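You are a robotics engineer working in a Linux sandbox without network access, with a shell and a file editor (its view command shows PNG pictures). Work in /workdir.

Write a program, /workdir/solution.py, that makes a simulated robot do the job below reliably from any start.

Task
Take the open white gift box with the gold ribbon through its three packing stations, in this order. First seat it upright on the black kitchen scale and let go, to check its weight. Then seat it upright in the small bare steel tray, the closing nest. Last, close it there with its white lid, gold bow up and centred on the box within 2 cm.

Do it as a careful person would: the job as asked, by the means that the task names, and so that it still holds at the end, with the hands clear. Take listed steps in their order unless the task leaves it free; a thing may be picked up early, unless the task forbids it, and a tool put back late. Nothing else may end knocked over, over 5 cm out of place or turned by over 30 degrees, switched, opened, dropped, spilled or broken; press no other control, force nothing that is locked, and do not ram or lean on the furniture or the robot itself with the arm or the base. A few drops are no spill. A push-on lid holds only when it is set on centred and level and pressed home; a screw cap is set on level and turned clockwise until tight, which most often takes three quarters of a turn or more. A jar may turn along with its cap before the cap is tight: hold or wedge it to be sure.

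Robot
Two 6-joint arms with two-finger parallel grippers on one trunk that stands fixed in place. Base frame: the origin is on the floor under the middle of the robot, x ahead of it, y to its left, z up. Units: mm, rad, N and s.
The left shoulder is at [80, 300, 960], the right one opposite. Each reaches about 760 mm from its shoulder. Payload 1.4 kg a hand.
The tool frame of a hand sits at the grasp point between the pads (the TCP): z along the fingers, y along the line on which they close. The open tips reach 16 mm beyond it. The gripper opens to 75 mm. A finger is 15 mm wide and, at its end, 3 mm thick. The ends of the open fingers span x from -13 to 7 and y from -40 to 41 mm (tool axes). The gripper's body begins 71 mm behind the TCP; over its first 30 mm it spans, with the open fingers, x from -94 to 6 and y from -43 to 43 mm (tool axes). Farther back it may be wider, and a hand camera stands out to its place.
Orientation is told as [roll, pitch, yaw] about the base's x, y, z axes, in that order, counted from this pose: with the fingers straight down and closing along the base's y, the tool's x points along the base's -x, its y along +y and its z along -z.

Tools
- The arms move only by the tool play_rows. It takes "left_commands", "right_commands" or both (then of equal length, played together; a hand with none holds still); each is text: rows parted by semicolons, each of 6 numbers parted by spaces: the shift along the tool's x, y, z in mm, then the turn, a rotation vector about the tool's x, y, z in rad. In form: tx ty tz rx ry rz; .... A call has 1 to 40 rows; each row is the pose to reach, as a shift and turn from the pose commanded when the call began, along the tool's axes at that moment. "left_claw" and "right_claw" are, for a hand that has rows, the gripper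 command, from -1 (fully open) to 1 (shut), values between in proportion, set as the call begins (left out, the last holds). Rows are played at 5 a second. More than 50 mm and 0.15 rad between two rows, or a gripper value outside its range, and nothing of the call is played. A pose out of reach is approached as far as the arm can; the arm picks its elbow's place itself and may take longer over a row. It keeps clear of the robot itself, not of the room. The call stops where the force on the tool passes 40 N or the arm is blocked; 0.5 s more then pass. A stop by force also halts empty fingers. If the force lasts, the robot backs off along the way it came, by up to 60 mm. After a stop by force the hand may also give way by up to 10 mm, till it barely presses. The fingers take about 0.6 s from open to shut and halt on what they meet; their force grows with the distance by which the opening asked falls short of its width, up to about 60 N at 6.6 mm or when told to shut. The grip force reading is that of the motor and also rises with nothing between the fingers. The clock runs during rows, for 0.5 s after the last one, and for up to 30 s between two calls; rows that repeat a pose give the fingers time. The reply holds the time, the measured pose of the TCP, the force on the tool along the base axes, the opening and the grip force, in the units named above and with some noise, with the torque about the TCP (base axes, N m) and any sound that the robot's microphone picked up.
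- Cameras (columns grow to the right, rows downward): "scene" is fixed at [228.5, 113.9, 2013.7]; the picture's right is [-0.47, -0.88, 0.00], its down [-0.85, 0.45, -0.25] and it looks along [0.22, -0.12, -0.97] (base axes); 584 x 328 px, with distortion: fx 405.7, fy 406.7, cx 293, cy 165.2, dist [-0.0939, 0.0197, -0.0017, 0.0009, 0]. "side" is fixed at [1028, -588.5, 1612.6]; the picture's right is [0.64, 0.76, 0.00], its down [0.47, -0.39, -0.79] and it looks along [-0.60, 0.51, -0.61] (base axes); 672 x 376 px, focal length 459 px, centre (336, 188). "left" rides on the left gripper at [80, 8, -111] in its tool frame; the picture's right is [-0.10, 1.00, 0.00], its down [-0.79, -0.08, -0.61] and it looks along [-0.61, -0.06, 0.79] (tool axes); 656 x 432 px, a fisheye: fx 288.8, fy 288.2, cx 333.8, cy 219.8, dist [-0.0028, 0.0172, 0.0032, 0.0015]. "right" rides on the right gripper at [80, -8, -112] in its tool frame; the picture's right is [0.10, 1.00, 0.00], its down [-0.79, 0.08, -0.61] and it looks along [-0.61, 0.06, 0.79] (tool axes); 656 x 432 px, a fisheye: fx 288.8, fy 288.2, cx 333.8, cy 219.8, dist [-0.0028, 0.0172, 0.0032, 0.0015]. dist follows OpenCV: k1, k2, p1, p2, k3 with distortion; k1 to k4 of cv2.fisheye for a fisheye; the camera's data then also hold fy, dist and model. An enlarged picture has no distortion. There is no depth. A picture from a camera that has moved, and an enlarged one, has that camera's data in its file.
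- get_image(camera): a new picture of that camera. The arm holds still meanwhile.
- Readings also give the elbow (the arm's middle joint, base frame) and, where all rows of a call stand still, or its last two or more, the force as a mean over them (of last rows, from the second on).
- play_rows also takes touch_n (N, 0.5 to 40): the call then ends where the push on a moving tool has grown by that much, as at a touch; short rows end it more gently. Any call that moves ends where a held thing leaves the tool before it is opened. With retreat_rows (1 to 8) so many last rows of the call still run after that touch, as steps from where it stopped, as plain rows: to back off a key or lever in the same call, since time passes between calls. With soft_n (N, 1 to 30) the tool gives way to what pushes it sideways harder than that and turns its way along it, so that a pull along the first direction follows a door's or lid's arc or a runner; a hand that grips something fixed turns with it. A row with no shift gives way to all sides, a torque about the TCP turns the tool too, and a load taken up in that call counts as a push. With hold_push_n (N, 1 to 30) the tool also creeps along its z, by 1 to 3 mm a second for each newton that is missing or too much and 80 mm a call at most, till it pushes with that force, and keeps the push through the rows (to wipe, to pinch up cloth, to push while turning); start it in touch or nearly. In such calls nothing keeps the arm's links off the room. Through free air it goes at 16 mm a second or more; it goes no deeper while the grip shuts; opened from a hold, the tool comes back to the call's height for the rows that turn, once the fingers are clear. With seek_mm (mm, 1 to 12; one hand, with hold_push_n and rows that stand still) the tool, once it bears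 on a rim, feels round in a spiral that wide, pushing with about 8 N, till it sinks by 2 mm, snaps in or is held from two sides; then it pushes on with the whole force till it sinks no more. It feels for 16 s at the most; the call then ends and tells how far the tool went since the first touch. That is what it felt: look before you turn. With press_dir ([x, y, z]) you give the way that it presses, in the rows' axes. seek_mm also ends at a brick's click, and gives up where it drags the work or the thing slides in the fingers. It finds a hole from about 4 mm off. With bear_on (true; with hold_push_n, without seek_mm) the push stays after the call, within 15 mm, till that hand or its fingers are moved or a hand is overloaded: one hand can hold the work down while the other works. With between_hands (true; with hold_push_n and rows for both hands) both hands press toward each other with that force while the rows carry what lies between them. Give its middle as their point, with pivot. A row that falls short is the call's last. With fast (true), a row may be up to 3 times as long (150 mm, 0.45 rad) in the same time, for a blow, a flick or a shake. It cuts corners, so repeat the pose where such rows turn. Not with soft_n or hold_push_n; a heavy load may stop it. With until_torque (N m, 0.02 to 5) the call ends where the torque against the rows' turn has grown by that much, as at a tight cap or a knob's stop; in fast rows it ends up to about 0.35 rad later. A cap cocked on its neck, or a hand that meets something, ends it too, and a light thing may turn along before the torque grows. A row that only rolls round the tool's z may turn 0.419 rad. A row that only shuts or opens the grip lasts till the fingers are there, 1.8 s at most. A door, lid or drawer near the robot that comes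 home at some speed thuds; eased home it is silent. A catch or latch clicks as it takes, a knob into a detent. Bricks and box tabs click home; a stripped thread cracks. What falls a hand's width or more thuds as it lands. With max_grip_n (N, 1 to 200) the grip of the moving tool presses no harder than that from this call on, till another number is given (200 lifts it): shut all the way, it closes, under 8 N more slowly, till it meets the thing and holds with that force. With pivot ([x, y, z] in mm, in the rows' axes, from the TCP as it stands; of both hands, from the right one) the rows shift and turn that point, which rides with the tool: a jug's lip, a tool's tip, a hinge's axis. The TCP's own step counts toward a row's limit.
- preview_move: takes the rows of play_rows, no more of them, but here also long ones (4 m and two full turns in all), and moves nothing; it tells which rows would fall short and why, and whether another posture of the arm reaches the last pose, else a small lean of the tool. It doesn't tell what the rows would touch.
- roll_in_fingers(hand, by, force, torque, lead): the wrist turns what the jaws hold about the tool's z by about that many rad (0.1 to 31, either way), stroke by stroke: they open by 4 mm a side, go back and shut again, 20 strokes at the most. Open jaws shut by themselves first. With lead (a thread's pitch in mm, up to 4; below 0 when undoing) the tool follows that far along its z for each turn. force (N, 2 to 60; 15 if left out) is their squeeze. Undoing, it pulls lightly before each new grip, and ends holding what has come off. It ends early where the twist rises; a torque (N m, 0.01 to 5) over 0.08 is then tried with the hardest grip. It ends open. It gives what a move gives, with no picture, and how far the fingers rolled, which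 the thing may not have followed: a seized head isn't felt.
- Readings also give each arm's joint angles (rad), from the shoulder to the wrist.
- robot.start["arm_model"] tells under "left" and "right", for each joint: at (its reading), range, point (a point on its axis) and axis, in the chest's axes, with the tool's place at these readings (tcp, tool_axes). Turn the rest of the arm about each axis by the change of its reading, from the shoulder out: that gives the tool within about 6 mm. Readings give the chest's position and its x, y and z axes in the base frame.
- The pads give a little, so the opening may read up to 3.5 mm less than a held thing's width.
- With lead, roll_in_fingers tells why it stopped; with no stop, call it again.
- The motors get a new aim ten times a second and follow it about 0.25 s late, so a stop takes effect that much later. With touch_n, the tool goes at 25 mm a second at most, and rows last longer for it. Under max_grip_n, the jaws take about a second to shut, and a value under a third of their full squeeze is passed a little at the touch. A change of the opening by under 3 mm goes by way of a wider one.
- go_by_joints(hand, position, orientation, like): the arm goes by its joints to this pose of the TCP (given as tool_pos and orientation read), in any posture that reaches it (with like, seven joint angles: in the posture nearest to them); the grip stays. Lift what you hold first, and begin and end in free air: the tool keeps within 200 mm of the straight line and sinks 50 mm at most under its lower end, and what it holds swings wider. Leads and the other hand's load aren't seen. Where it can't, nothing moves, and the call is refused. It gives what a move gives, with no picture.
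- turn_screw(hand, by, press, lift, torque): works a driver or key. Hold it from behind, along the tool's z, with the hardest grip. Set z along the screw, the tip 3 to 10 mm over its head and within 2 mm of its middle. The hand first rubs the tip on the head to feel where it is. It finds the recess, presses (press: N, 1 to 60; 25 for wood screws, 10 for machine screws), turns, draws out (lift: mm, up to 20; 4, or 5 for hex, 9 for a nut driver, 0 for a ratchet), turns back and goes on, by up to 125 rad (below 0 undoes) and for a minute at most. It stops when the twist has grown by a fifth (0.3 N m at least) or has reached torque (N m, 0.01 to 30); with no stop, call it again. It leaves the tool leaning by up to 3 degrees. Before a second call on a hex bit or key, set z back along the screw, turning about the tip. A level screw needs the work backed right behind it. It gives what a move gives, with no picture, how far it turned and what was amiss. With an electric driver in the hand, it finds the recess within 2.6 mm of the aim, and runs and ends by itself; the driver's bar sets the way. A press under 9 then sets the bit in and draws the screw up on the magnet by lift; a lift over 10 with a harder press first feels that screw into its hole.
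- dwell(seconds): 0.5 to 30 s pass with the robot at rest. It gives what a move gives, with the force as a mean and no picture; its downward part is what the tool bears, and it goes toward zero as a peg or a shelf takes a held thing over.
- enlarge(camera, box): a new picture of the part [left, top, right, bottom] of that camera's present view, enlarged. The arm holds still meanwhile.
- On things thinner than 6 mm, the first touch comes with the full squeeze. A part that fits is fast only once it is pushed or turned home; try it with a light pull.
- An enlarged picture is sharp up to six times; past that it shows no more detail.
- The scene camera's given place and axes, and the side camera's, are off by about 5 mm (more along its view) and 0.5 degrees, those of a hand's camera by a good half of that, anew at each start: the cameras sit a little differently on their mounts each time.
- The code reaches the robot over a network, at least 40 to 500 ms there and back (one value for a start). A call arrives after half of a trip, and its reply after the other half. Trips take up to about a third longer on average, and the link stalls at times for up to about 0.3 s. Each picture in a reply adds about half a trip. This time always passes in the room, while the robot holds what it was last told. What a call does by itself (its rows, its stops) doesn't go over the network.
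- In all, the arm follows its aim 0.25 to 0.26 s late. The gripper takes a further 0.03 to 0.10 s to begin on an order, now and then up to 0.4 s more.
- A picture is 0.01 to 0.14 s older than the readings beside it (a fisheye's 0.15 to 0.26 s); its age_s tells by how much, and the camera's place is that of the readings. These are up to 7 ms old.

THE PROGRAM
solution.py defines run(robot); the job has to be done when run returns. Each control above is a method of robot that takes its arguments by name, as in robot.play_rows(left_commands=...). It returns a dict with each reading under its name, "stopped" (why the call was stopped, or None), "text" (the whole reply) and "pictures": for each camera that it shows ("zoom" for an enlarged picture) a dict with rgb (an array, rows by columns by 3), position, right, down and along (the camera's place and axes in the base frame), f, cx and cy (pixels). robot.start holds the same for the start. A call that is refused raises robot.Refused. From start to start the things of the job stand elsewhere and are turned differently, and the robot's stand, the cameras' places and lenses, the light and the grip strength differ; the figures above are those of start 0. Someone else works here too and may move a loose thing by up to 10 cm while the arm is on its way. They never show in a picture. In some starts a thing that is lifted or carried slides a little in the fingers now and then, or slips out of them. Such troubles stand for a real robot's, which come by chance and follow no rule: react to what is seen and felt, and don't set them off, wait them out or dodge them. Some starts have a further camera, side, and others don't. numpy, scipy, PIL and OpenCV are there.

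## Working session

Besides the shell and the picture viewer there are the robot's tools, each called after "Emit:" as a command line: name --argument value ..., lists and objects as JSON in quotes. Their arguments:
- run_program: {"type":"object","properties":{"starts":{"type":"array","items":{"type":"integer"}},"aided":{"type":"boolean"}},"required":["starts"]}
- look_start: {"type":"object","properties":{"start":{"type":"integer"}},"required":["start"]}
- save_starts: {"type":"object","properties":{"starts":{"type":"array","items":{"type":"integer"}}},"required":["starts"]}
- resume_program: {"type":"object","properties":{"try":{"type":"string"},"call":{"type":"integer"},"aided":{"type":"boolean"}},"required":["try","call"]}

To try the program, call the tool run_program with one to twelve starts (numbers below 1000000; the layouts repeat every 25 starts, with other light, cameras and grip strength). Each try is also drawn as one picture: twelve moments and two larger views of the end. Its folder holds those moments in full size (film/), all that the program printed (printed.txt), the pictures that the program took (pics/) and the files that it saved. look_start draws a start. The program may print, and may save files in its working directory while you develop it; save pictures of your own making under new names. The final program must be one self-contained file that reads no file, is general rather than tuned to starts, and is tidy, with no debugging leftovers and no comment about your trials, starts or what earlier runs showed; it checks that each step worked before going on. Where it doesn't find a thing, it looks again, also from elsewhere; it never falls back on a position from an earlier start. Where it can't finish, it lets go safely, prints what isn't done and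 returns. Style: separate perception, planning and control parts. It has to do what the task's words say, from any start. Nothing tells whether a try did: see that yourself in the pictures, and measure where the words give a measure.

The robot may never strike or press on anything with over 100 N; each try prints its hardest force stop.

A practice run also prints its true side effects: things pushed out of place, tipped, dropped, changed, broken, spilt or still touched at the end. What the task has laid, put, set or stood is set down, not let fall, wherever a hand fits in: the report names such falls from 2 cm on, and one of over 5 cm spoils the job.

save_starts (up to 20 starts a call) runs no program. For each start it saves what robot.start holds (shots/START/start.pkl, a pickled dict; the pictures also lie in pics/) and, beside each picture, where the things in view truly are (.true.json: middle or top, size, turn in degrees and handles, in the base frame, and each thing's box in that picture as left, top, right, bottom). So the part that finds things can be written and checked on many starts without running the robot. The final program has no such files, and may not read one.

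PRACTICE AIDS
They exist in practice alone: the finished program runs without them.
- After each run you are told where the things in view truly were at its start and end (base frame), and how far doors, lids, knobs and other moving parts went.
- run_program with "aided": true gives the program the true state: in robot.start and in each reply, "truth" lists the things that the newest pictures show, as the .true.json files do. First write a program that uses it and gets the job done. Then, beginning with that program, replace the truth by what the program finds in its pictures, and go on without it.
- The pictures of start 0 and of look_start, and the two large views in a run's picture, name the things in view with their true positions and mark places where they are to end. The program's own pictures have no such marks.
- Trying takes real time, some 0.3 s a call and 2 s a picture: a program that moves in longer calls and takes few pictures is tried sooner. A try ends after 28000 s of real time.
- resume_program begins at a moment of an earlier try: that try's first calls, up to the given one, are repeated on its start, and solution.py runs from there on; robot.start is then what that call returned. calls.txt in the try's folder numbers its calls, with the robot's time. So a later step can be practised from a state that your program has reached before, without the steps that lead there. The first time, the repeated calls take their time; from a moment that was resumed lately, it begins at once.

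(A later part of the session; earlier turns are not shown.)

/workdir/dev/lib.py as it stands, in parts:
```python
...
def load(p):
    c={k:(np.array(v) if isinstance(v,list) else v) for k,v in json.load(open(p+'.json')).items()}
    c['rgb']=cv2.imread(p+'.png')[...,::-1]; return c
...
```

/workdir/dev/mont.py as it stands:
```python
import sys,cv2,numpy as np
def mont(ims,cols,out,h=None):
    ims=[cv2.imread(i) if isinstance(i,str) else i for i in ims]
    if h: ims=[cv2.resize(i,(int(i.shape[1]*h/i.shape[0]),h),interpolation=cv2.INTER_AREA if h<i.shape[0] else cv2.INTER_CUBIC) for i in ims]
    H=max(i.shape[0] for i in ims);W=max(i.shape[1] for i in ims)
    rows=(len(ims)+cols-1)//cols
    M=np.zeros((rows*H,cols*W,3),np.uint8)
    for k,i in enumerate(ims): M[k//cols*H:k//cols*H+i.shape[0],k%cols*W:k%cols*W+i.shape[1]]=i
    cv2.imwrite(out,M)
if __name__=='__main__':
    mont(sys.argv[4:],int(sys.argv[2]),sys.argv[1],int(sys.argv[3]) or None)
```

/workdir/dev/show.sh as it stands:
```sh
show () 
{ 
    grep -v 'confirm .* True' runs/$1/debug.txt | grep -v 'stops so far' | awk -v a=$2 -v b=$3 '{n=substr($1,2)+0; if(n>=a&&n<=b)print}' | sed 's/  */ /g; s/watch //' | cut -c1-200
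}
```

View /workdir/v/m.png

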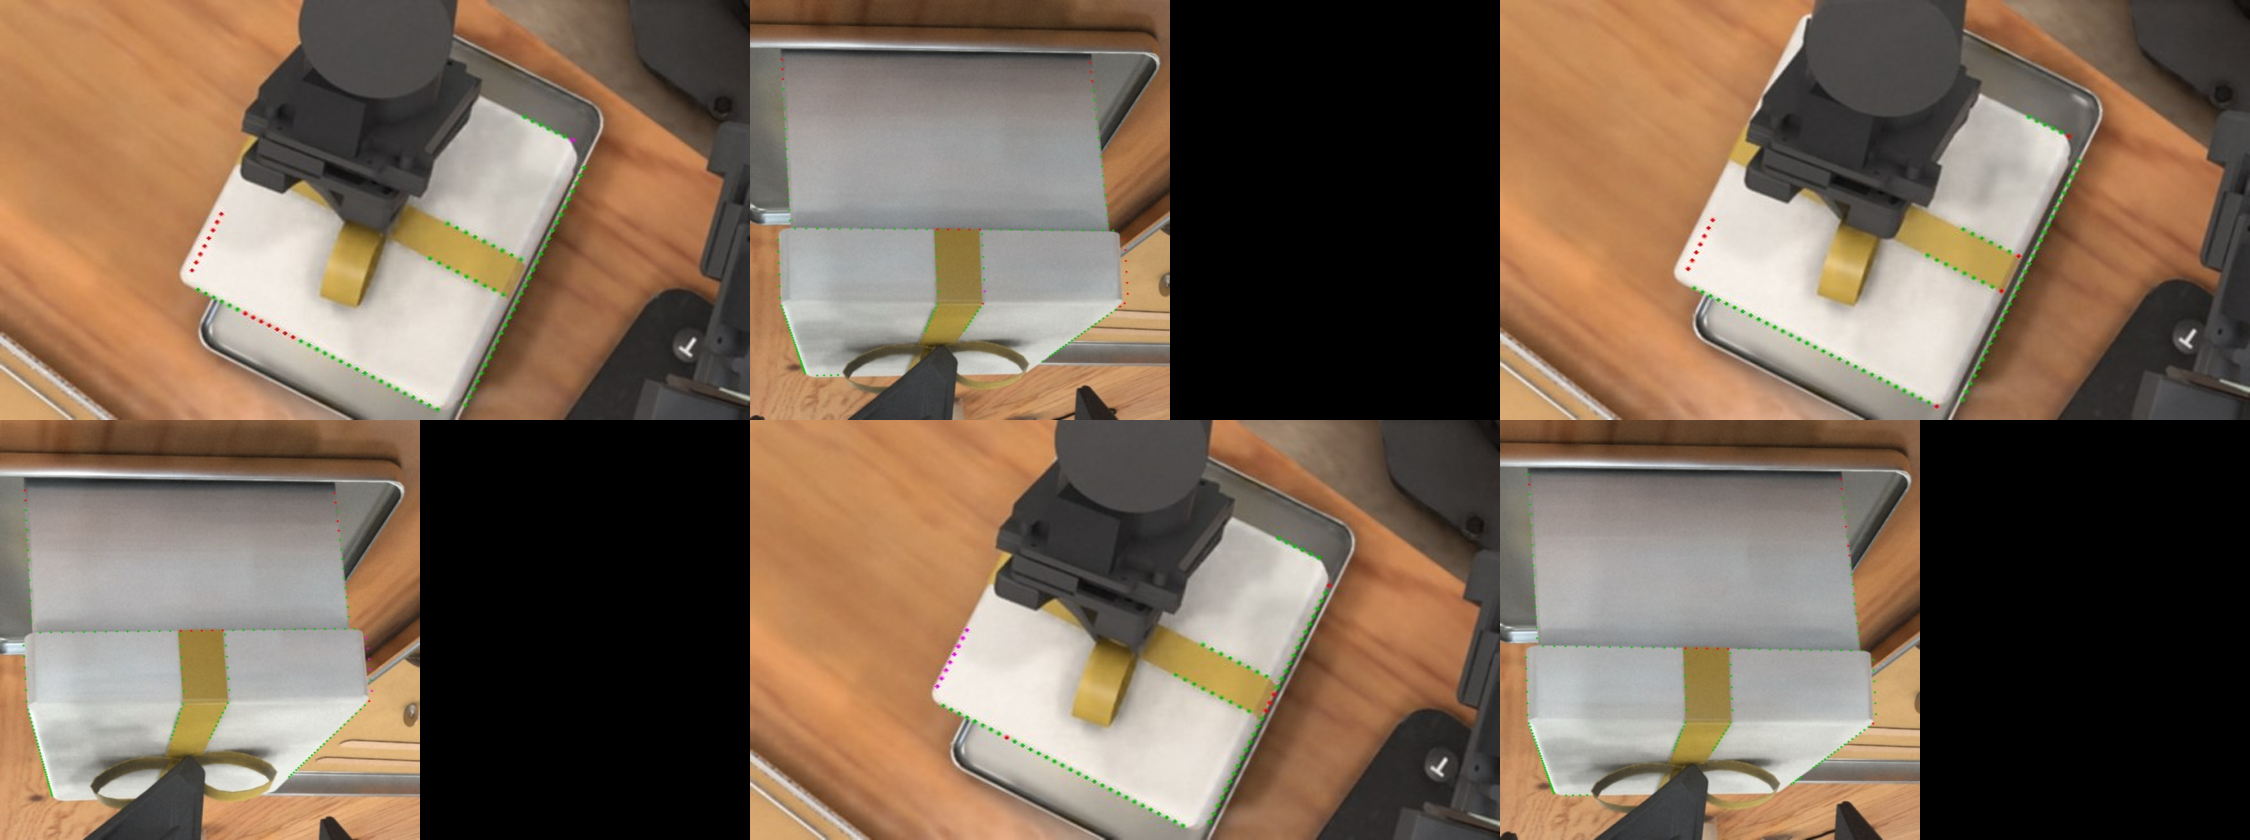

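```bash
cd /workdir; . dev/show.sh; cat runs/015_start23/printed.txt | head -12; show 015_start23 60 330 | cut -c1-175 | grep -v 'moved?' | head -90
```

```text
Trouble: the lid is not where it should be.
Trouble: the right arm was stopped: stopped in row 11 (right hand): the held thing left the tool; the commanded pose is now the measured one.
Trouble: the lid is not where it should be.
Trouble: the lid is not where it should be.
Trouble: the lid is not where it should be.
Trouble: the lid is not where it should be.
Trouble: the lid does not sit right on the box.
Trouble: the box is no longer seated in the tray.
[60] orient right True tries 1 [0.42 0.91 0.92 0.52]x0 shift [ -1.1 -2.2 -17.8] twist [-1.2 3.1 1.3]
[62] sight left box True tries 1 [0.97 0.5 0.93 0.98]x0 shift [-6.2 -0.2 -4.2] twist [-0.3 1. 1.5]
[64] sight left box True tries 1 [0.98]x0 shift [-7.6 -2. -4.3] twist [-0.1 0.9 1.5]
[67] sight left box True tries 1 [0.98]x0 shift [-9.2 -2.4 -4.4] twist [0.4 0.7 1.9]
[69] at grasp box [525.4 145.2 928. ] y0.2 l[-0. -0.] off [389.3 193.1] h 14.0 | T ([531.0, 151.0, 976.0], -180.0, 0, 928.0) | lag [-4.7 0. -1.2] w 74.5 g [ 0. -64. 70.] 55.0
[70] gripped box [525.4 145.2 928. ] y0.2 l[-0. -0.] off [389.3 193.1] h 14.0 | T ([531.0, 147.0, 976.0], -180.0, 0, 928.0) | lag [-1.4 -0.8 1.7] w 2.4 g [ -0. -64. 69.] 54.9
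[73] box [526. 143.3 957.6] y0.7 l[ 0.2 -0.8] off [388.2 193.9] h 43.6 [1. 0.94 1. 1. ]x1 | T ([530.0, 148.0, 1006.0], -179.0, 1, 957.0) | lag [-1.9 -0.5 -5.5] w 2.4 g [ 3. -6
[77] box [ 484.4 -114.2 935.4] y-84.5 l[2.1 2.9] off [10.6 5.2] h 21.4 [0.89 0.97 0.98 1. ]x1 | T ([491.0, -112.0, 984.0], 95.0, 4, 930.0) | lag [ 0.5 2.3 -12. ] w 2.4 g [ 7. 
[80] box [ 480.9 -123.7 934.7] y-85.0 l[ 0.2 -0.2] off [0.6 0. ] h 20.7 [0.95 0.97 0.85 1. ]x1 | T ([485.0, -120.0, 984.0], 95.0, 0, 935.0) | lag [ -0.1 2. -11.3] w 2.4 g [ 7.
[83] box [ 481. -125. 918.2] y-84.9 l[-0.2 -0.2] off [0.9 0.1] h 4.2 [0.93 0.97 0.88 1. ]x1 | T ([485.0, -121.0, 967.0], 95.0, 1, 918.0) | lag [ 0.1 1.6 -10.8] w 2.4 g [ 7. -7
[86] box [ 481.2 -125.2 914.2] y-84.9 l[-0.4 -0.5] off [1.1 0.3] h 0.2 [0.92 0.88 0.88 1. ]x1 | T ([485.0, -121.0, 963.0], 95.0, 1, 914.0) | lag [-0.4 1.1 -6. ] w 2.4 g [ 7. -
[93] done box [ 480.6 -124.6 913.1] y-85.1 l[ 0.2 -0.3] off [0.5 0.2] h -0.9 [0.96 0.85 0.99 1. ]x1 | T ([485.0, -121.0, 962.0], 95.0, 0, 914.0) | lag [ 0.4 -1.7 -0.8] w 75.1 
[101] orient left True tries 1 [0. 1. 0.87 1. ]x0 shift [-2.1 -0.9 -3.6] twist [0.1 1.2 0.1]
[103] sight right lid True tries 1 [0.88 0.28 0.28 0.75]x0 shift [ 4.1 6.9 -14.6] twist [-2.6 2.2 2.2]
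[105] sight right lid True tries 1 [0.89]x0 shift [ 3.1 4.9 -15. ] twist [-2.1 2.8 1.9]
[108] sight right lid True tries 9 [0.69]x0 shift [ 3.2 2.6 -16.7] twist [-1.7 3. 1.8]
[114] at grasp lid [ 477.1 -419.2 910. ] y25.8 l[-0. 0.] off [320.9 55.4] h -75.0 | T ([481.0, -415.0, 936.0], -154.0, 0, 910.0) | lag [ 0. -1.2 -4.4] w 75.1 g [-5. -1. 45.] 5
[115] gripped lid [ 477.1 -419.2 910. ] y25.8 l[-0. 0.] off [320.9 55.4] h -75.0 | T ([480.0, -413.0, 936.0], -148.0, 0, 910.0) | lag [ 0.2 -1.2 -3.2] w 15.3 g [-5. -0. 46.] 5
[118] lid [ 474. -415.6 1064.6] y32.0 l[-0.3 -0.9] off [300.8 43.7] h 79.6 [0.94 0.79 0.96 0.85]x1 | T ([477.0, -412.0, 1092.0], -148.0, 1, 1064.0) | lag [-1.7 0.3 0.9] w 15.3
[122] lid [ 459.2 -130.1 1054.1] y6.1 l[ 3. -2.1] off [16.6 4.5] h 69.1 [0.68 0.61 0. 0.89]x4 | T ([466.0, -157.0, 1077.0], -175.0, 3, 1046.0) | lag [-2.5 -1.5 2.6] w 15.0 g [
[125] lid [ 473.1 -129.6 1036.5] y7.2 l[ 6.4 -3.7] off [8.6 4.3] h 51.5 [0.46 0.64 0.65 0.84]x4 | T ([481.0, -162.0, 1057.0], -176.0, 4, 1027.0) | lag [-1. -1.7 3.3] w 15.0 g 
[128] lid [ 472.5 -128.5 1033.4] y6.9 l[ 7.3 -3.9] off [7.6 2.5] h 48.4 [0.37 0.53 0.5 0.85]x4 | T ([480.0, -167.0, 1055.0], -177.0, 4, 1023.0) | lag [-1. -1.3 1.2] w 15.0 g [
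[142] TROUBLE the lid is not where it should be [0.32 0.45 0.48 0.85]x4
[144] confirm lid False [0.64, 0.64, 0.75, 0.77, 0.63, 0.77, 0.77, 0.77, 0.77, 0.71, 0.77] [ 471.5 -134.1 1034. ] y5.4 l[ 4.3 -3.8]
[152] orient left True tries 1 [0. 0.97 0.87 1. ]x0 shift [-2. -0.9 -3.2] twist [0.3 1.3 0.1]
[154] sight right lid True tries 1 [0.9 0.28 0.2 0.84]x0 shift [ 4.5 6.5 -15.5] twist [-2.5 2.4 2. ]
[156] sight right lid True tries 1 [0.92]x0 shift [ 3.2 4.7 -15.3] twist [-2. 3.1 1.9]
[159] sight right lid True tries 9 [0.66]x0 shift [ 3.6 2.7 -17.5] twist [-1.8 3.1 1.8]
[161] at grasp lid [ 492.2 -440.8 910. ] y21.6 l[-0. 0.] off [337.6 36.3] h -75.0 | T ([496.0, -437.0, 936.0], -158.0, 0, 910.0) | lag [ 0.8 -2.3 6. ] w 74.8 g [-5. -1. 45.] 5
[162] gripped lid [ 492.2 -440.8 910. ] y21.6 l[-0. 0.] off [337.6 36.3] h -75.0 | T ([495.0, -435.0, 936.0], -159.0, 0, 910.0) | lag [ 1. -2. 5.5] w 16.7 g [-5. -2. 45.] 50.0
[163] STOPPED stopped in row 11 (right hand): the held thing left the tool; the commanded pose is now the measured one
[167] TROUBLE the right arm was stopped: stopped in row 11 (right hand): the held thing left the tool; the commanded pose is now the measured one 
[175] orient left True tries 1 [0. 1. 0.9 1. ]x0 shift [-2.1 -0.8 -3.2] twist [0.2 1.4 0.1]
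[177] sight right lid True tries 1 [0.88 0.28 0.19 0.79]x0 shift [ 4.2 6.1 -13.5] twist [-2.1 1.4 2.5]
[179] sight right lid True tries 1 [0.86]x0 shift [ 4.7 5.9 -14.8] twist [-1.8 2.6 2.2]
[182] sight right lid True tries 9 [0.65]x0 shift [ 6.1 3.5 -16.5] twist [-1.8 2.3 2.2]
[184] at grasp lid [ 485. -445.2 910. ] y26.4 l[-0. 0.] off [348.4 50.5] h -75.0 | T ([489.0, -441.0, 936.0], -154.0, 0, 910.0) | lag [ 1.1 -1.9 6. ] w 74.8 g [-5. -1. 44.] 55
[185] gripped lid [ 485. -445.2 910. ] y26.4 l[-0. 0.] off [348.4 50.5] h -75.0 | T ([487.0, -438.0, 936.0], -154.0, 0, 910.0) | lag [ 0.2 -1.7 4.3] w 16.7 g [-4. -1. 43.] 55.
[188] lid [ 478.7 -438.7 1058.4] y25.7 l[-0.6 0.9] off [318.1 34.2] h 73.4 [0.94 0.69 0.98 0.91]x1 | T ([483.0, -435.0, 1084.0], -154.0, 1, 1057.0) | lag [-2.7 1.4 1.7] w 16.7
[192] lid [ 459.6 -130. 1050.6] y5.9 l[ 3.7 -3. ] off [14.5 5.3] h 65.6 [0.72 0.66 0. 0.9 ]x1 | T ([466.0, -156.0, 1073.0], -175.0, 3, 1042.0) | lag [-3.1 -1.5 1.9] w 16.7 g [
[195] lid [ 471.6 -129.8 1035.6] y7.5 l[ 6.6 -3.7] off [8.3 3. ] h 50.6 [0.45 0.68 0.95 0.87]x4 | T ([479.0, -161.0, 1057.0], -175.0, 4, 1026.0) | lag [-2.6 -1.7 2.6] w 16.7 g
[198] lid [ 471.5 -128.5 1035.3] y6.9 l[ 6.5 -4. ] off [7.9 1.9] h 50.3 [0.35 0.62 0.38 0.86]x4 | T ([479.0, -166.0, 1057.0], -177.0, 4, 1024.0) | lag [-2.4 -1.1 1.6] w 16.7 g
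[201] lid [ 471.5 -130. 1035.5] y7.2 l[ 6.2 -3.7] off [7.2 2.4] h 50.5 [0.41 0.6 0.75 0.84]x4 | T ([480.0, -171.0, 1057.0], -178.0, 5, 1023.0) | lag [-2.2 -1. 1.7] w 16.7 g [ 
[216] TROUBLE the lid is not where it should be [0.34 0.5 0.72 0.87]x4
[218] confirm lid False [0.65, 0.65, 0.76, 0.77, 0.72, 0.77, 0.77, 0.82, 0.76, 0.77, 0.77] [ 471.9 -134.7 1035.2] y5.8 l[ 4.6 -3.6]
[226] orient left True tries 1 [0. 1. 0.9 0.88]x0 shift [-2.4 -0.6 -3.7] twist [0.2 1.2 0.2]
[228] sight right lid True tries 1 [0.88 0.25 0.16 0.76]x0 shift [ 6.5 6.9 -14.9] twist [-2.3 2.2 2.3]
[230] sight right lid True tries 1 [0.91]x0 shift [ 5. 5.2 -15.7] twist [-1.7 2.8 2.2]
[233] sight right lid True tries 9 [0.64]x0 shift [ 6.9 3.8 -17.6] twist [-1.8 2.8 2.1]
[240] at grasp lid [ 501.3 -467.4 910. ] y20.7 l[-0. 0.] off [363.6 28.2] h -75.0 | T ([505.0, -463.0, 936.0], -159.0, 0, 910.0) | lag [-0.9 -1.9 -5.8] w 74.8 g [-5. -1. 44.] 
[241] gripped lid [ 501.3 -467.4 910. ] y20.7 l[-0. 0.] off [363.6 28.2] h -75.0 | T ([504.0, -462.0, 936.0], -160.0, 0, 910.0) | lag [-0.2 -2. -3.4] w 17.0 g [-5. -2. 44.] 54
[244] lid [ 498. -463.9 1066. ] y20.4 l[-1. -0.4] off [333.2 31.2] h 81.0 [0.94 0.82 0.97 0.9 ]x1 | T ([502.0, -460.0, 1092.0], -160.0, 1, 1065.0) | lag [-2.6 -0.3 0.7] w 17.0
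[248] lid [ 459.6 -130. 1051.7] y6.1 l[ 3.9 -2.8] off [15. 4.5] h 66.7 [0.72 0.65 0. 0.92]x3 | T ([466.0, -157.0, 1074.0], -175.0, 3, 1044.0) | lag [-2.7 -1.9 1.8] w 17.0 g [ 
[251] lid [ 470.4 -129.5 1036. ] y7.6 l[ 6.8 -3.5] off [8.6 3. ] h 51.0 [0.44 0.62 0.82 0.86]x4 | T ([478.0, -163.0, 1057.0], -175.0, 4, 1026.0) | lag [-3.4 -3.3 2.4] w 17.0 g
[254] lid [ 471. -129.8 1035.4] y7.3 l[ 6.5 -3.9] off [7.7 2.3] h 50.4 [0.42 0.65 0.57 0.85]x4 | T ([479.0, -167.0, 1058.0], -177.0, 4, 1024.0) | lag [-3.2 -1. 2.2] w 17.0 g [
[257] lid [ 471.3 -128.7 1035.6] y6.7 l[ 6.3 -4. ] off [8.1 1.8] h 50.6 [0.36 0.59 0.25 0.87]x4 | T ([479.0, -170.0, 1058.0], -179.0, 6, 1023.0) | lag [-2.5 -0.5 2. ] w 17.0 g
[260] lid [ 469.8 -131.9 1035.1] y8.5 l[ 6.1 -4.2] off [7.3 4.8] h 50.1 [0.31 0.58 0.92 0.85]x4 | T ([479.0, -176.0, 1058.0], -180.0, 7, 1021.0) | lag [-3.2 -2.2 1.4] w 17.0 g
[273] TROUBLE the lid is not where it should be [0.7 0.44 0. 0.86]x4
[275] confirm lid False [0.64, 0.64, 0.77, 0.7, 0.72, 0.77, 0.7, 0.77, 0.77, 0.67, 0.77] [ 470.9 -133.6 1035.1] y5.4 l[ 4.4 -3.5]
[283] orient left True tries 1 [0. 1. 0.88 1. ]x0 shift [-2.4 -1.2 -3.4] twist [0.1 1.3 0.1]
[285] sight right lid True tries 1 [0.88 0.25 0.34 0.77]x0 shift [ 6.9 7.4 -16.7] twist [-2.1 2.8 2.2]
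[287] sight right lid True tries 1 [0.91]x0 shift [ 5.4 4.3 -16.9] twist [-1.4 3.3 2.1]
[290] sight right lid True tries 9 [0.65]x0 shift [ 6.3 2.2 -19.2] twist [-1.4 3.2 2. ]
[292] at grasp lid [ 516.5 -498.4 910. ] y12.0 l[-0. 0.] off [384. 13.] h -75.0 | T ([520.0, -494.0, 936.0], -168.0, 0, 910.0) | lag [0.3 0. 6.6] w 75.1 g [-5. -1. 44.] 55.0
[293] gripped lid [ 516.5 -498.4 910. ] y12.0 l[-0. 0.] off [384. 13.] h -75.0 | T ([519.0, -491.0, 936.0], -168.0, 0, 910.0) | lag [-0.4 0.3 5.3] w 17.0 g [-5. -1. 43.] 55.0
[296] lid [ 513. -492.8 1056.3] y11.3 l[-0.8 0. ] off [356.3 27.6] h 71.3 [0.95 0.84 0.98 0.9 ]x1 | T ([517.0, -489.0, 1082.0], -169.0, 0, 1056.0) | lag [-2.1 1.3 0.5] w 17.0 
[300] lid [ 458.7 -130. 1052.4] y5.9 l[ 3.8 -2.9] off [15.5 4.9] h 67.4 [0.74 0.66 0. 0.91]x2 | T ([465.0, -155.0, 1075.0], -174.0, 3, 1045.0) | lag [-3.7 -2. 1.7] w 17.0 g [ 
[303] lid [ 472. -129.5 1035.4] y7.6 l[ 7.2 -3.6] off [8. 3.2] h 50.4 [0.45 0.62 0.7 0.84]x4 | T ([479.0, -161.0, 1057.0], -175.0, 4, 1025.0) | lag [-3.1 -2.3 2.1] w 17.0 g [ 
[306] lid [ 471.3 -129.9 1035. ] y7.2 l[ 6.9 -3.7] off [7.1 2. ] h 50.0 [0.38 0.58 0.5 0.86]x4 | T ([478.0, -165.0, 1058.0], -177.0, 4, 1026.0) | lag [-3.5 -1.4 2. ] w 17.0 g 
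[309] lid [ 471.5 -128.6 1035.6] y7.0 l[ 7. -3.4] off [8.2 2.2] h 50.6 [0.36 0.54 0.38 0.85]x4 | T ([479.0, -168.0, 1060.0], -179.0, 5, 1025.0) | lag [-2.4 -0.9 2.4] w 17.0 g 
[323] TROUBLE the lid is not where it should be [0.36 0.48 0.82 0.85]x4
[325] confirm lid False [0.63, 0.63, 0.75, 0.64, 0.77, 0.77, 0.72, 0.81, 0.77, 0.61, 0.8] [ 472.7 -135.4 1034.1] y5.7 l[ 4.4 -3.3]
```

```bash
cd /workdir/runs/015_start23; python3 ../../dev/mont.py ../../v/m.png 3 420 fit_117.jpg fit_121.jpg fit_124.jpg fit_118.jpg fit_122.jpg fit_125.jpg 2>&1 | tail -3; cd /workdir; python3 - <<'E'
import pickle,numpy as np
np.set_printoptions(precision=2,suppress=True,linewidth=200)
F=pickle.load(open('runs/015_start23/fits.pkl','rb'))
for f in F:
    if f['pairs'][0][0] in (121,191):
        p=f['pairs']; lid=p[0][2]; box=p[2][2]
        print(p[0][0],f['reach'],np.round(f['result'],2),'lid',f['before'][lid][0][:3,3],'->',f['after'][lid][0][:3,3],'box',f['after'][box][0][:3,3])
E
```

```text
121 14 [0.68 0.61 0.   0.89] lid [ 464.07 -142.46 1055.22] -> [ 459.18 -130.11 1054.12] box [ 481.85 -123.93  914.  ]
121 14 [0.68 0.61 0.   0.89] lid [ 464.07 -142.46 1043.22] -> [ 459.18 -130.11 1054.1 ] box [ 481.85 -123.93  914.  ]
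121 30 [0.68 0.6  0.   0.89] lid [ 464.07 -142.46 1055.22] -> [ 459.17 -130.11 1054.13] box [ 481.86 -123.93  914.  ]
121 25 [0.73 0.65 0.   0.89] lid [ 464.07 -142.46 1055.22] -> [ 458.95 -130.06 1054.68] box [ 482.71 -123.24  914.  ]
191 14 [0.72 0.66 0.   0.9 ] lid [ 463.31 -142.58 1054.54] -> [ 459.63 -130.   1050.59] box [ 481.42 -123.71  914.  ]
```

View /workdir/v/m.png

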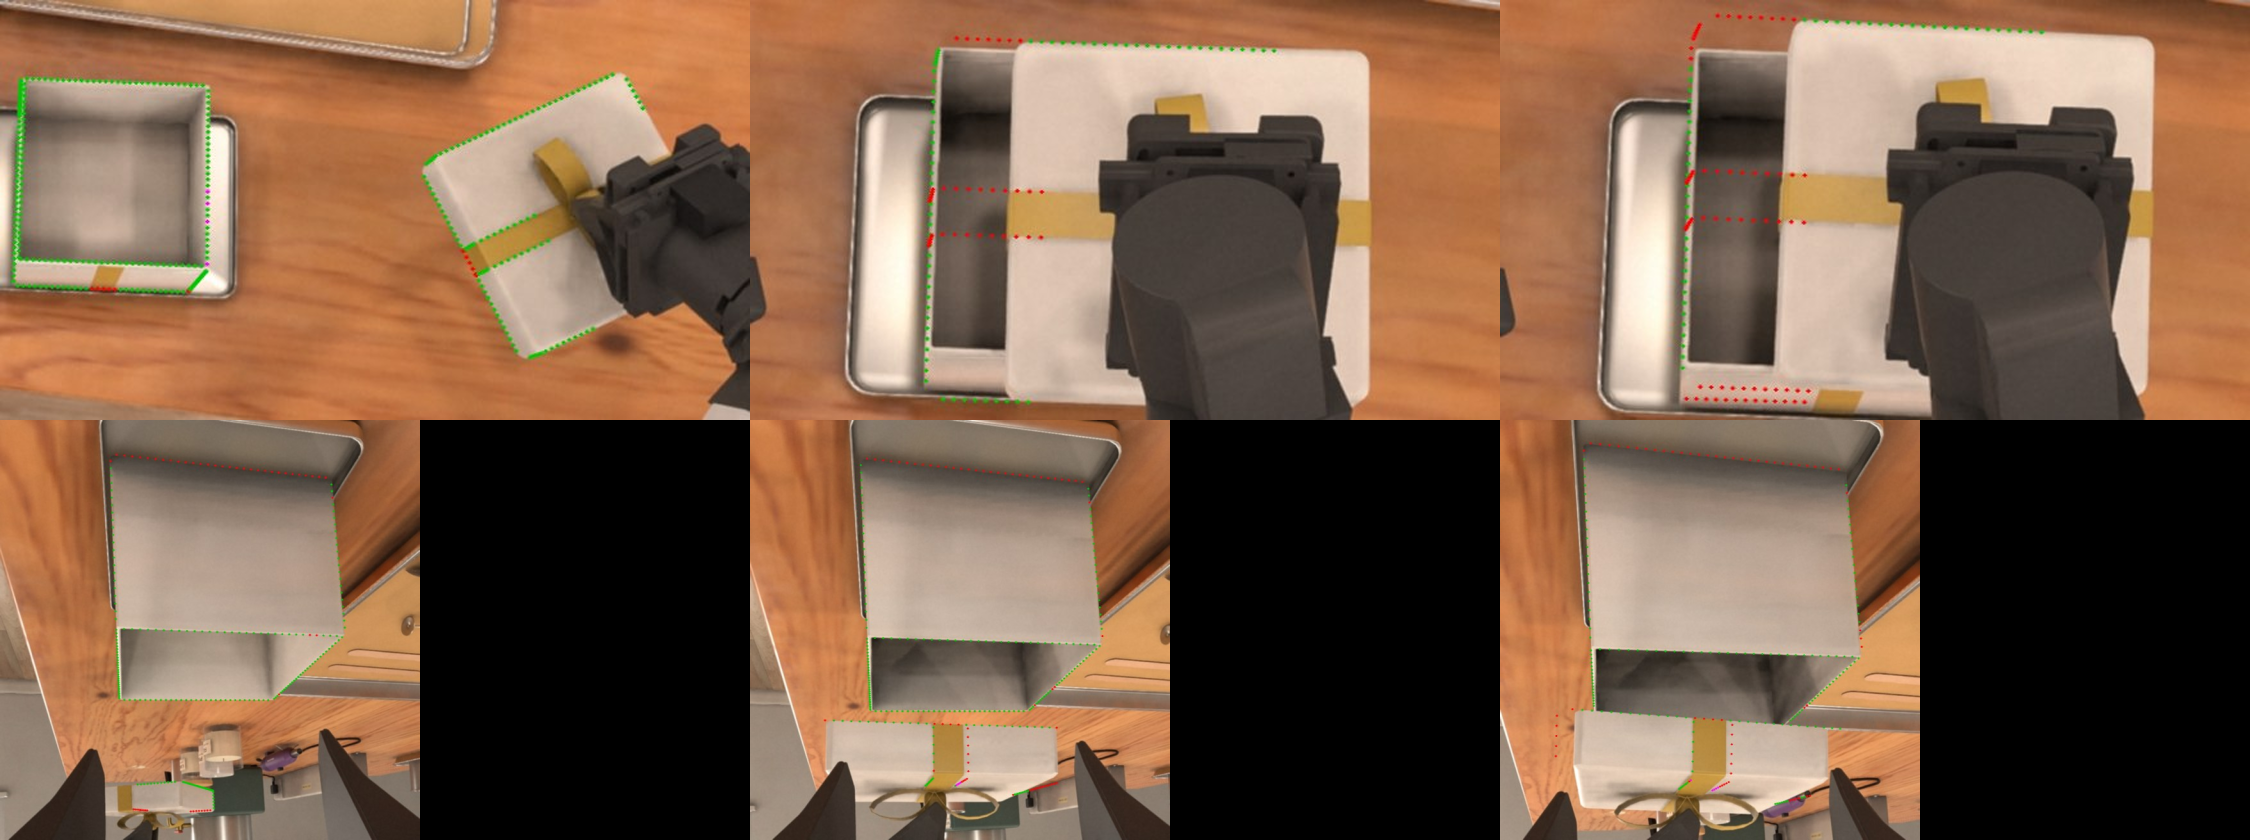

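```bash
cd /workdir; . dev/show.sh; show 015_start23 330 700 | cut -c1-150 | grep -v 'moved?' | grep -v '^\[[0-9]*\] \(at grasp\|gripped\)' | tail -32; echo; echo ---- 18; show 015_start18 100 700 | cut -c1-150 | grep -v 'moved?' | grep -v '^\[[0-9]*\] \(at grasp\|gripped\)' | head -60
```

```text
[395] sight right lid True tries 1 [0.9 0. 0.6 0.79]x0 shift [ 6.9 5.6 -18.6] twist [-1.8 3.6 1.7]
[397] sight right lid True tries 1 [0.83]x0 shift [ 5.5 3.3 -19. ] twist [-1.1 3.7 1.9]
[400] sight right lid True tries 9 [0.74]x0 shift [ 6.5 1. -20.6] twist [-1.2 3.6 1.6]
[406] lid [ 527.9 -559.4 1061.1] y-2.5 l[-1. -0.4] off [423.2 40.8] h 76.1 [0.94 0.78 0.93 0.9 ]x1 | T ([532.0, -556.0, 1087.0], 178.0, 0, 1060.0) | l
[410] lid [ 459.8 -130.2 1054.9] y6.5 l[ 3.8 -3.2] off [17.2 3.2] h 69.9 [0.64 0.74 0.1 0.9 ]x4 | T ([466.0, -154.0, 1078.0], -174.0, 4, 1046.0) | lag
[413] lid [ 475.9 -155.9 1032.5] y4.4 l[ 1.7 -3.2] off [23.2 2.6] h 47.5 [0.35 0.9 0.97 0.77]x4 | T ([480.0, -159.0, 1056.0], -176.0, 4, 1025.0) | lag
[416] lid [ 473.1 -142.7 1034. ] y4.7 l[ 2.5 -3.6] off [8.6 2. ] h 49.0 [0.72 0.86 1. 0.81]x2 | T ([476.0, -140.0, 1058.0], -175.0, 5, 1024.0) | lag [
[419] lid [ 471.1 -134.7 1033.1] y5.1 l[ 4.5 -3.4] off [0.4 0.2] h 48.1 [0.75 0.76 1. 0.84]x1 | T ([474.0, -133.0, 1058.0], -175.0, 7, 1020.0) | lag [
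[422] lid [ 480.8 -123.3 998.1] y5.3 l[ 2.8 -1.9] off [1.1 1.3] h 13.1 [0.74 0.94 0. 0.76]x1 | T ([485.0, -120.0, 1022.0], -175.0, 4, 989.0) | lag [-1
[425] lid [ 481.5 -124. 987.4] y5.7 l[-0.2 -0. ] off [0.5 1.8] h 2.4 [0.83 0.95 0. 0.69]x3 | T ([486.0, -120.0, 1011.0], -174.0, 1, 984.0) | lag [-0.6
[431] done lid [ 479.1 -133.4 998.5] y5.3 l[-1.1 0.7] off [15.8 3.5] h 13.5 [0.54 0.98 0.66 0.47]x4 | T ([486.0, -120.0, 1011.0], -174.0, 0, 985.0) | 
[431] TROUBLE the lid does not sit right on the box 
[438] orient left True tries 1 [0.98 0.28 0.25 0.87]x0 shift [-2.9 2.8 0.4] twist [1.2 1.2 0.1]
[440] sight right lid True tries 14 [0.93 1. 0.57 0. 0.72]x8 shift [ -3.5 -11.1 -17.3] twist [ 1.3 3.6 -2.3]
[442] sight right lid True tries 1 [0.91]x0 shift [ -2.8 -9.6 -17.6] twist [ 1.3 4. -2.2]
[445] sight right lid True tries 1 [0.8]x0 shift [ -1.5 -9.4 -17.8] twist [ 1.7 4.4 -2.1]
[451] lid [ 478.6 -124. 1055.9] y6.2 l[-1.3 0.8] off [16.5 21.7] h 70.9 [0.77 0.82 0.1 0.89]x1 | T ([484.0, -120.0, 1081.0], -173.0, 1, 1054.0) | lag 
[461] TROUBLE the box is no longer seated in the tray 
[463] confirm lid False [0.44, 0.59, 0.42, 0.55, 0.53, 0.49, 0.44, 0.74, 0.7, 0.7, 0.74] [ 478.6 -124. 1055.9] y6.2 l[-1.3 0.8]
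[471] orient left True tries 1 [0. 1. 0.9 0.96]x0 shift [-2.8 -0.7 -3.7] twist [0.1 1.2 0.2]
[473] sight right lid True tries 4 [0.91 0. 0.52 0.76]x0 shift [ 6.6 5.3 -17.6] twist [-1.5 3.5 1.9]
[475] sight right lid True tries 1 [0.84]x0 shift [ 6. 3.8 -19.2] twist [-1.3 3.7 1.9]
[478] sight right lid True tries 9 [0.72]x0 shift [ 6.8 0.9 -20.4] twist [-1.3 3.6 1.6]
[484] lid [ 515.2 -535.7 1058.7] y-1.4 l[-0.7 -0.2] off [401.2 21.1] h 73.7 [0.94 0.8 0.96 0.91]x1 | T ([519.0, -532.0, 1084.0], 179.0, 0, 1058.0) | l
[488] lid [ 460.6 -128. 1051.5] y6.9 l[ 4. -2.8] off [15.4 4. ] h 66.5 [0.73 0.68 0.38 0.9 ]x4 | T ([468.0, -152.0, 1074.0], -174.0, 3, 1043.0) | lag 
[491] lid [ 476.5 -151.6 1035.2] y6.2 l[ 2.4 -3.5] off [18.5 3.4] h 50.2 [0.34 0.85 0.99 0.89]x4 | T ([480.0, -157.0, 1059.0], -174.0, 4, 1026.0) | la
[494] lid [ 472.4 -142.8 1033.9] y5.7 l[ 2.6 -3.7] off [10.2 0.5] h 48.9 [0.73 0.84 1. 0.86]x3 | T ([475.0, -140.0, 1058.0], -174.0, 5, 1024.0) | lag 
[497] lid [ 471. -134. 1035.5] y6.1 l[ 4.1 -3.8] off [0.3 0.7] h 50.5 [0.76 0.84 1. 0.87]x1 | T ([474.0, -132.0, 1060.0], -174.0, 6, 1023.0) | lag [-2
[500] lid [ 479.1 -121.4 996.3] y6.0 l[ 2.9 -1.4] off [0.5 1.2] h 11.3 [0.74 0.95 0. 0.73]x1 | T ([483.0, -119.0, 1020.0], -174.0, 4, 988.0) | lag [-2
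[503] lid [ 481.5 -122.2 987.8] y6.1 l[-0. -0.2] off [0.6 1.2] h 2.8 [0.82 0.96 0. 0.73]x1 | T ([486.0, -118.0, 1011.0], -174.0, 1, 984.0) | lag [-0.4
[509] done lid [ 481.2 -122.5 987.5] y6.1 l[-0.6 0.1] off [0.7 1. ] h 2.5 [0.65 0.96 0.57 0.73]x4 | T ([486.0, -118.0, 1011.0], -174.0, 0, 985.0) | la
[510] real time 1802

---- 18
[101] done box [460.4 -42.5 913.3] y-9.2 l[ 0.2 -0.4] off [0.7 0.9] h -0.7 [0.97 0.97 1. 0.91]x1 | T ([457.0, -50.0, 962.0], 81.0, 0, 914.0) | lag [ 0
[109] orient left True tries 1 [1. 0.84 0.94 0. ]x0 shift [3.9 6.4 0.4] twist [-1. -0. 1.]
[111] sight right lid True tries 1 [0.86 0. 1. 0.94]x0 shift [ 11.6 -0.1 -20.6] twist [0.2 5.2 2.2]
[113] sight right lid True tries 1 [0.86]x0 shift [ 12.2 1.6 -21.8] twist [0.4 5.5 2.6]
[116] sight right lid True tries 9 [0.76]x0 shift [ 11.8 2.5 -22.3] twist [0.7 5.6 2.7]
[122] lid [ 479. -245.2 1055.6] y171.2 l[0.1 0.5] off [ 70.3 177.5] h 70.6 [0.94 0.15 0.95 0.97]x4 | T ([469.0, -250.0, 1075.0], -2.0, 16, 1029.0) | l
[133] TROUBLE the lid is not where it should be [0.64 0.27 0.9 0.98]x4
[135] confirm lid False [0.21, 0.5, 0.38, 0.26, 0.25, 0.22, 0.27, 0.37, 0.25, 0.16, 0.22] [ 442.6 -56.8 1055.1] y170.9 l[ 3.4 -4.4]
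[143] orient left True tries 1 [1. 0.87 0.93 0. ]x0 shift [3.8 6.1 0.1] twist [-1. -0.1 1. ]
[145] sight right lid True tries 1 [0.85 0.25 0.99 0.92]x0 shift [ 11.1 2.5 -21.4] twist [-0.2 5.3 3.7]
[147] sight right lid True tries 1 [0.82]x0 shift [ 12.7 1.7 -23. ] twist [-0.2 5.7 3.8]
[150] sight right lid True tries 9 [0.75]x0 shift [ 11.4 2.5 -23. ] twist [0.1 5.8 3.6]
[156] lid [ 482.8 -237.8 1059.6] y-2.0 l[0. 0.7] off [ 82.8 175.4] h 74.6 [0.94 0.65 0.94 0.98]x4 | T ([480.0, -247.0, 1083.0], -2.0, 0, 1057.0) | lag
[160] lid [ 448.2 -68.2 1052.6] y-8.1 l[-1.3 -6.8] off [12.5 9.7] h 67.6 [0.84 0.99 0.91 0.98]x1 | T ([441.0, -75.0, 1077.0], -9.0, 7, 1043.0) | lag [
[163] lid [ 444.6 -51.9 1035.9] y-8.6 l[ 2.9 -2.5] off [3.3 2. ] h 50.9 [0.88 0.92 0.93 0.98]x1 | T ([440.0, -60.0, 1061.0], -9.0, 5, 1027.0) | lag [-
[166] lid [ 452.7 -48.2 1028.6] y-8.7 l[ 3.1 -4.7] off [1.1 0.6] h 43.6 [0.86 0.94 0.88 0.96]x1 | T ([447.0, -57.0, 1053.0], -9.0, 6, 1017.0) | lag [-
[169] lid [460.8 -34.7 998.1] y-8.0 l[ 2.6 -1.2] off [2.7 6.2] h 13.1 [0.67 0.84 0.57 0.9 ]x1 | T ([456.0, -49.0, 1022.0], -9.0, 3, 991.0) | lag [-1.5
[172] lid [462.2 -32.9 986. ] y-8.1 l[ 3.3 -0.8] off [1.2 9.4] h 1.0 [0.57 0.79 0.45 0.72]x4 | T ([457.0, -51.0, 1011.0], -9.0, 1, 984.0) | lag [-1. 3
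[175] lid [ 459.8 -31.7 1027.9] y-8.3 l[0.6 1.5] off [ 6.7 17.9] h 42.9 [0.7 0.7 0.55 0.9 ]x1 | T ([455.0, -54.0, 1050.0], -9.0, 0, 1024.0) | lag [-2.
[178] lid [ 449.3 -61. 1027.3] y-7.1 l[ 2.2 -5.5] off [ 3.6 15.2] h 42.3 [0.88 0.95 0.45 0.89]x2 | T ([443.0, -69.0, 1052.0], -8.0, 6, 1015.0) | lag [
[181] lid [ 448.5 -51. 1032.9] y-6.3 l[ 3.3 -4.3] off [1.3 1.8] h 47.9 [0.88 0.94 0.45 0.84]x1 | T ([443.0, -60.0, 1057.0], -7.0, 6, 1021.0) | lag [-2
[184] lid [ 452.5 -47.9 1027.2] y-6.3 l[ 3.4 -4.1] off [0.4 1.4] h 42.2 [0.89 0.94 0.46 0.9 ]x1 | T ([447.0, -57.0, 1052.0], -7.0, 6, 1016.0) | lag [-
[187] lid [ 462.8 -39.6 1010.8] y-6.3 l[ 3. -2.9] off [2.7 2.4] h 25.8 [0.72 0.95 0.5 0.8 ]x1 | T ([459.0, -48.0, 1034.0], -7.0, 5, 1000.0) | lag [-0.
[191] lid [ 461.8 -42.7 1033.4] y-6.3 l[ 1.6 -1.5] off [5.7 2.7] h 48.4 [0.85 0.95 0.63 0.88]x1 | T ([457.0, -50.0, 1058.0], -7.0, 3, 1028.0) | lag [-
[194] lid [ 458.2 -42.6 1030.4] y-5.1 l[ 2.3 -2.5] off [0.2 0.4] h 45.4 [0.86 0.94 0.62 0.9 ]x1 | T ([453.0, -51.0, 1056.0], -6.0, 4, 1023.0) | lag [-
[197] lid [ 464.6 -38.3 1014.2] y-4.9 l[1.1 0.1] off [1.2 0.2] h 29.2 [0.74 0.94 0.59 0.79]x1 | T ([461.0, -46.0, 1038.0], -5.0, 2, 1010.0) | lag [-0.
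[201] lid [ 462.7 -40.4 1034.4] y-4.8 l[-0.3 1.8] off [8.6 8.4] h 49.4 [0.74 0.94 0.6 0.85]x1 | T ([459.0, -47.0, 1060.0], -5.0, 2, 1031.0) | lag [-1.
[204] lid [ 458.9 -44.6 1031.1] y-4.7 l[ 4.6 -4.1] off [3.9 2.6] h 46.1 [0.86 0.92 0.51 0.87]x1 | T ([453.0, -54.0, 1056.0], -5.0, 7, 1019.0) | lag [-
[207] lid [ 457.1 -45.9 1030. ] y-5.4 l[ 3.6 -4.2] off [1.5 0.2] h 45.0 [0.87 0.94 0.68 0.87]x1 | T ([452.0, -55.0, 1055.0], -6.0, 6, 1018.0) | lag [-
[210] lid [468.1 -32.2 994.3] y-5.5 l[ 2.8 -1.4] off [0.6 4.5] h 9.3 [0.66 0.86 0.62 0.89]x4 | T ([462.0, -47.0, 1021.0], -6.0, 3, 990.0) | lag [-1.2 
[213] lid [468.2 -34.1 983.9] y-5.1 l[ 1.5 -0.3] off [0.9 3.2] h -1.1 [0.66 0.89 0.68 0.87]x1 | T ([463.0, -48.0, 1012.0], -6.0, 1, 984.0) | lag [-0.3
[219] done lid [466.7 -41.1 983.9] y-5.3 l[0.3 0.6] off [0.4 4. ] h -1.1 [0.83 0.96 0.8 0.76]x3 | T ([463.0, -48.0, 1011.0], -6.0, 0, 985.0) | lag [-0
[220] TROUBLE the closed box does not sit right in the tray 
[226] orient left True tries 1 [1. 0.81 0.75 0.9 ]x0 shift [3.3 5.8 0.1] twist [-0.9 -0.1 1.1]
[228] sight right lid True tries 3 [0.81 0.96 0. 0. ]x0 shift [ 15.9 -7.8 -22.5] twist [ 2.3 3. -0.3]
[230] sight right lid True tries 1 [0.81]x0 shift [ 15.6 -5.9 -21.9] twist [2.6 4.4 0.3]
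[233] sight right lid True tries 1 [0.82]x0 shift [ 14.1 -5.4 -22.5] twist [1.6 4. 0.5]
[241] lid [ 464.1 -42.2 1059.7] y-5.5 l[-1.2 0. ] off [22.5 19.5] h 74.7 [0.92 0.99 0.8 0.95]x1 | T ([461.0, -49.0, 1085.0], -6.0, 1, 1058.0) | lag [-
[250] TROUBLE the box is no longer seated in the tray 
[252] confirm lid False [0.5, 0.5, 0.22, 0.65, 0.46, 0.46, 0.46, 0.62, 0.61, 0.26, 0.47] [ 464.1 -42.2 1059.7] y-5.5 l[-1.2 0. ]
[260] orient left True tries 1 [1. 0.76 0.97 0. ]x0 shift [4.2 6.7 0.3] twist [-0.8 -0.1 1.1]
[262] sight right lid True tries 1 [0.83 0.38 1. 0.91]x0 shift [ 11.2 1.1 -21.6] twist [0.5 5.5 3.4]
[264] sight right lid True tries 1 [0.88]x0 shift [ 11.6 3.1 -21.8] twist [-0.2 5.7 3.5]
[267] sight right lid True tries 9 [0.76]x0 shift [ 11.8 2.9 -22.6] twist [0.2 5.8 3.3]
[273] lid [ 484.5 -233.7 1055.4] y-2.3 l[-0.2 0.8] off [ 61.4 174.9] h 70.4 [0.94 0.48 0.96 0.93]x4 | T ([479.0, -237.0, 1082.0], -3.0, 1, 1055.0) | l
[277] lid [ 450.5 -60.7 1053.7] y-5.0 l[-0.9 -5.6] off [8.1 4.6] h 68.7 [0.78 0.98 0.91 0.98]x1 | T ([444.0, -68.0, 1079.0], -6.0, 5, 1046.0) | lag [-
[280] lid [ 453.8 -47.5 1037.1] y-6.2 l[ 3.6 -4.4] off [2. 2.9] h 52.1 [0.86 0.95 0.81 0.95]x1 | T ([448.0, -56.0, 1062.0], -7.0, 6, 1025.0) | lag [-2
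[283] lid [ 457.9 -45.5 1028.1] y-5.4 l[ 4. -4.3] off [0.2 0.5] h 43.1 [0.86 0.94 0.77 0.99]x1 | T ([452.0, -55.0, 1053.0], -6.0, 6, 1016.0) | lag [-1
[286] lid [467. -33.9 998.1] y-5.4 l[ 2.5 -1.1] off [1.5 4.1] h 13.1 [0.61 0.88 0.6 0.96]x3 | T ([463.0, -48.0, 1022.0], -6.0, 3, 991.0) | lag [-0.5 -
[289] lid [467.3 -35.4 986.2] y-4.9 l[0.7 0.6] off [0.2 3.2] h 1.2 [0.62 0.89 0.5 0.92]x4 | T ([464.0, -48.0, 1011.0], -5.0, 1, 984.0) | lag [0.6 2.6 
[295] done lid [467.1 -40.8 986.4] y-5.1 l[-0.6 0.3] off [0.2 1. ] h 1.4 [0.81 0.94 0.91 0.96]x1 | T ([464.0, -48.0, 1011.0], -5.0, 0, 985.0) | lag [-
[296] real time 1076
```

```bash
cd /workdir/runs/015_start18; python3 ../../dev/mont.py ../../v/m.png 4 400 fit_168.jpg fit_171.jpg fit_218.jpg ../015_start23/fit_430.jpg fit_169.jpg fit_172.jpg fit_219.jpg ../015_start23/fit_431.jpg 2>&1 | tail -3
```

```text
(no output)
```

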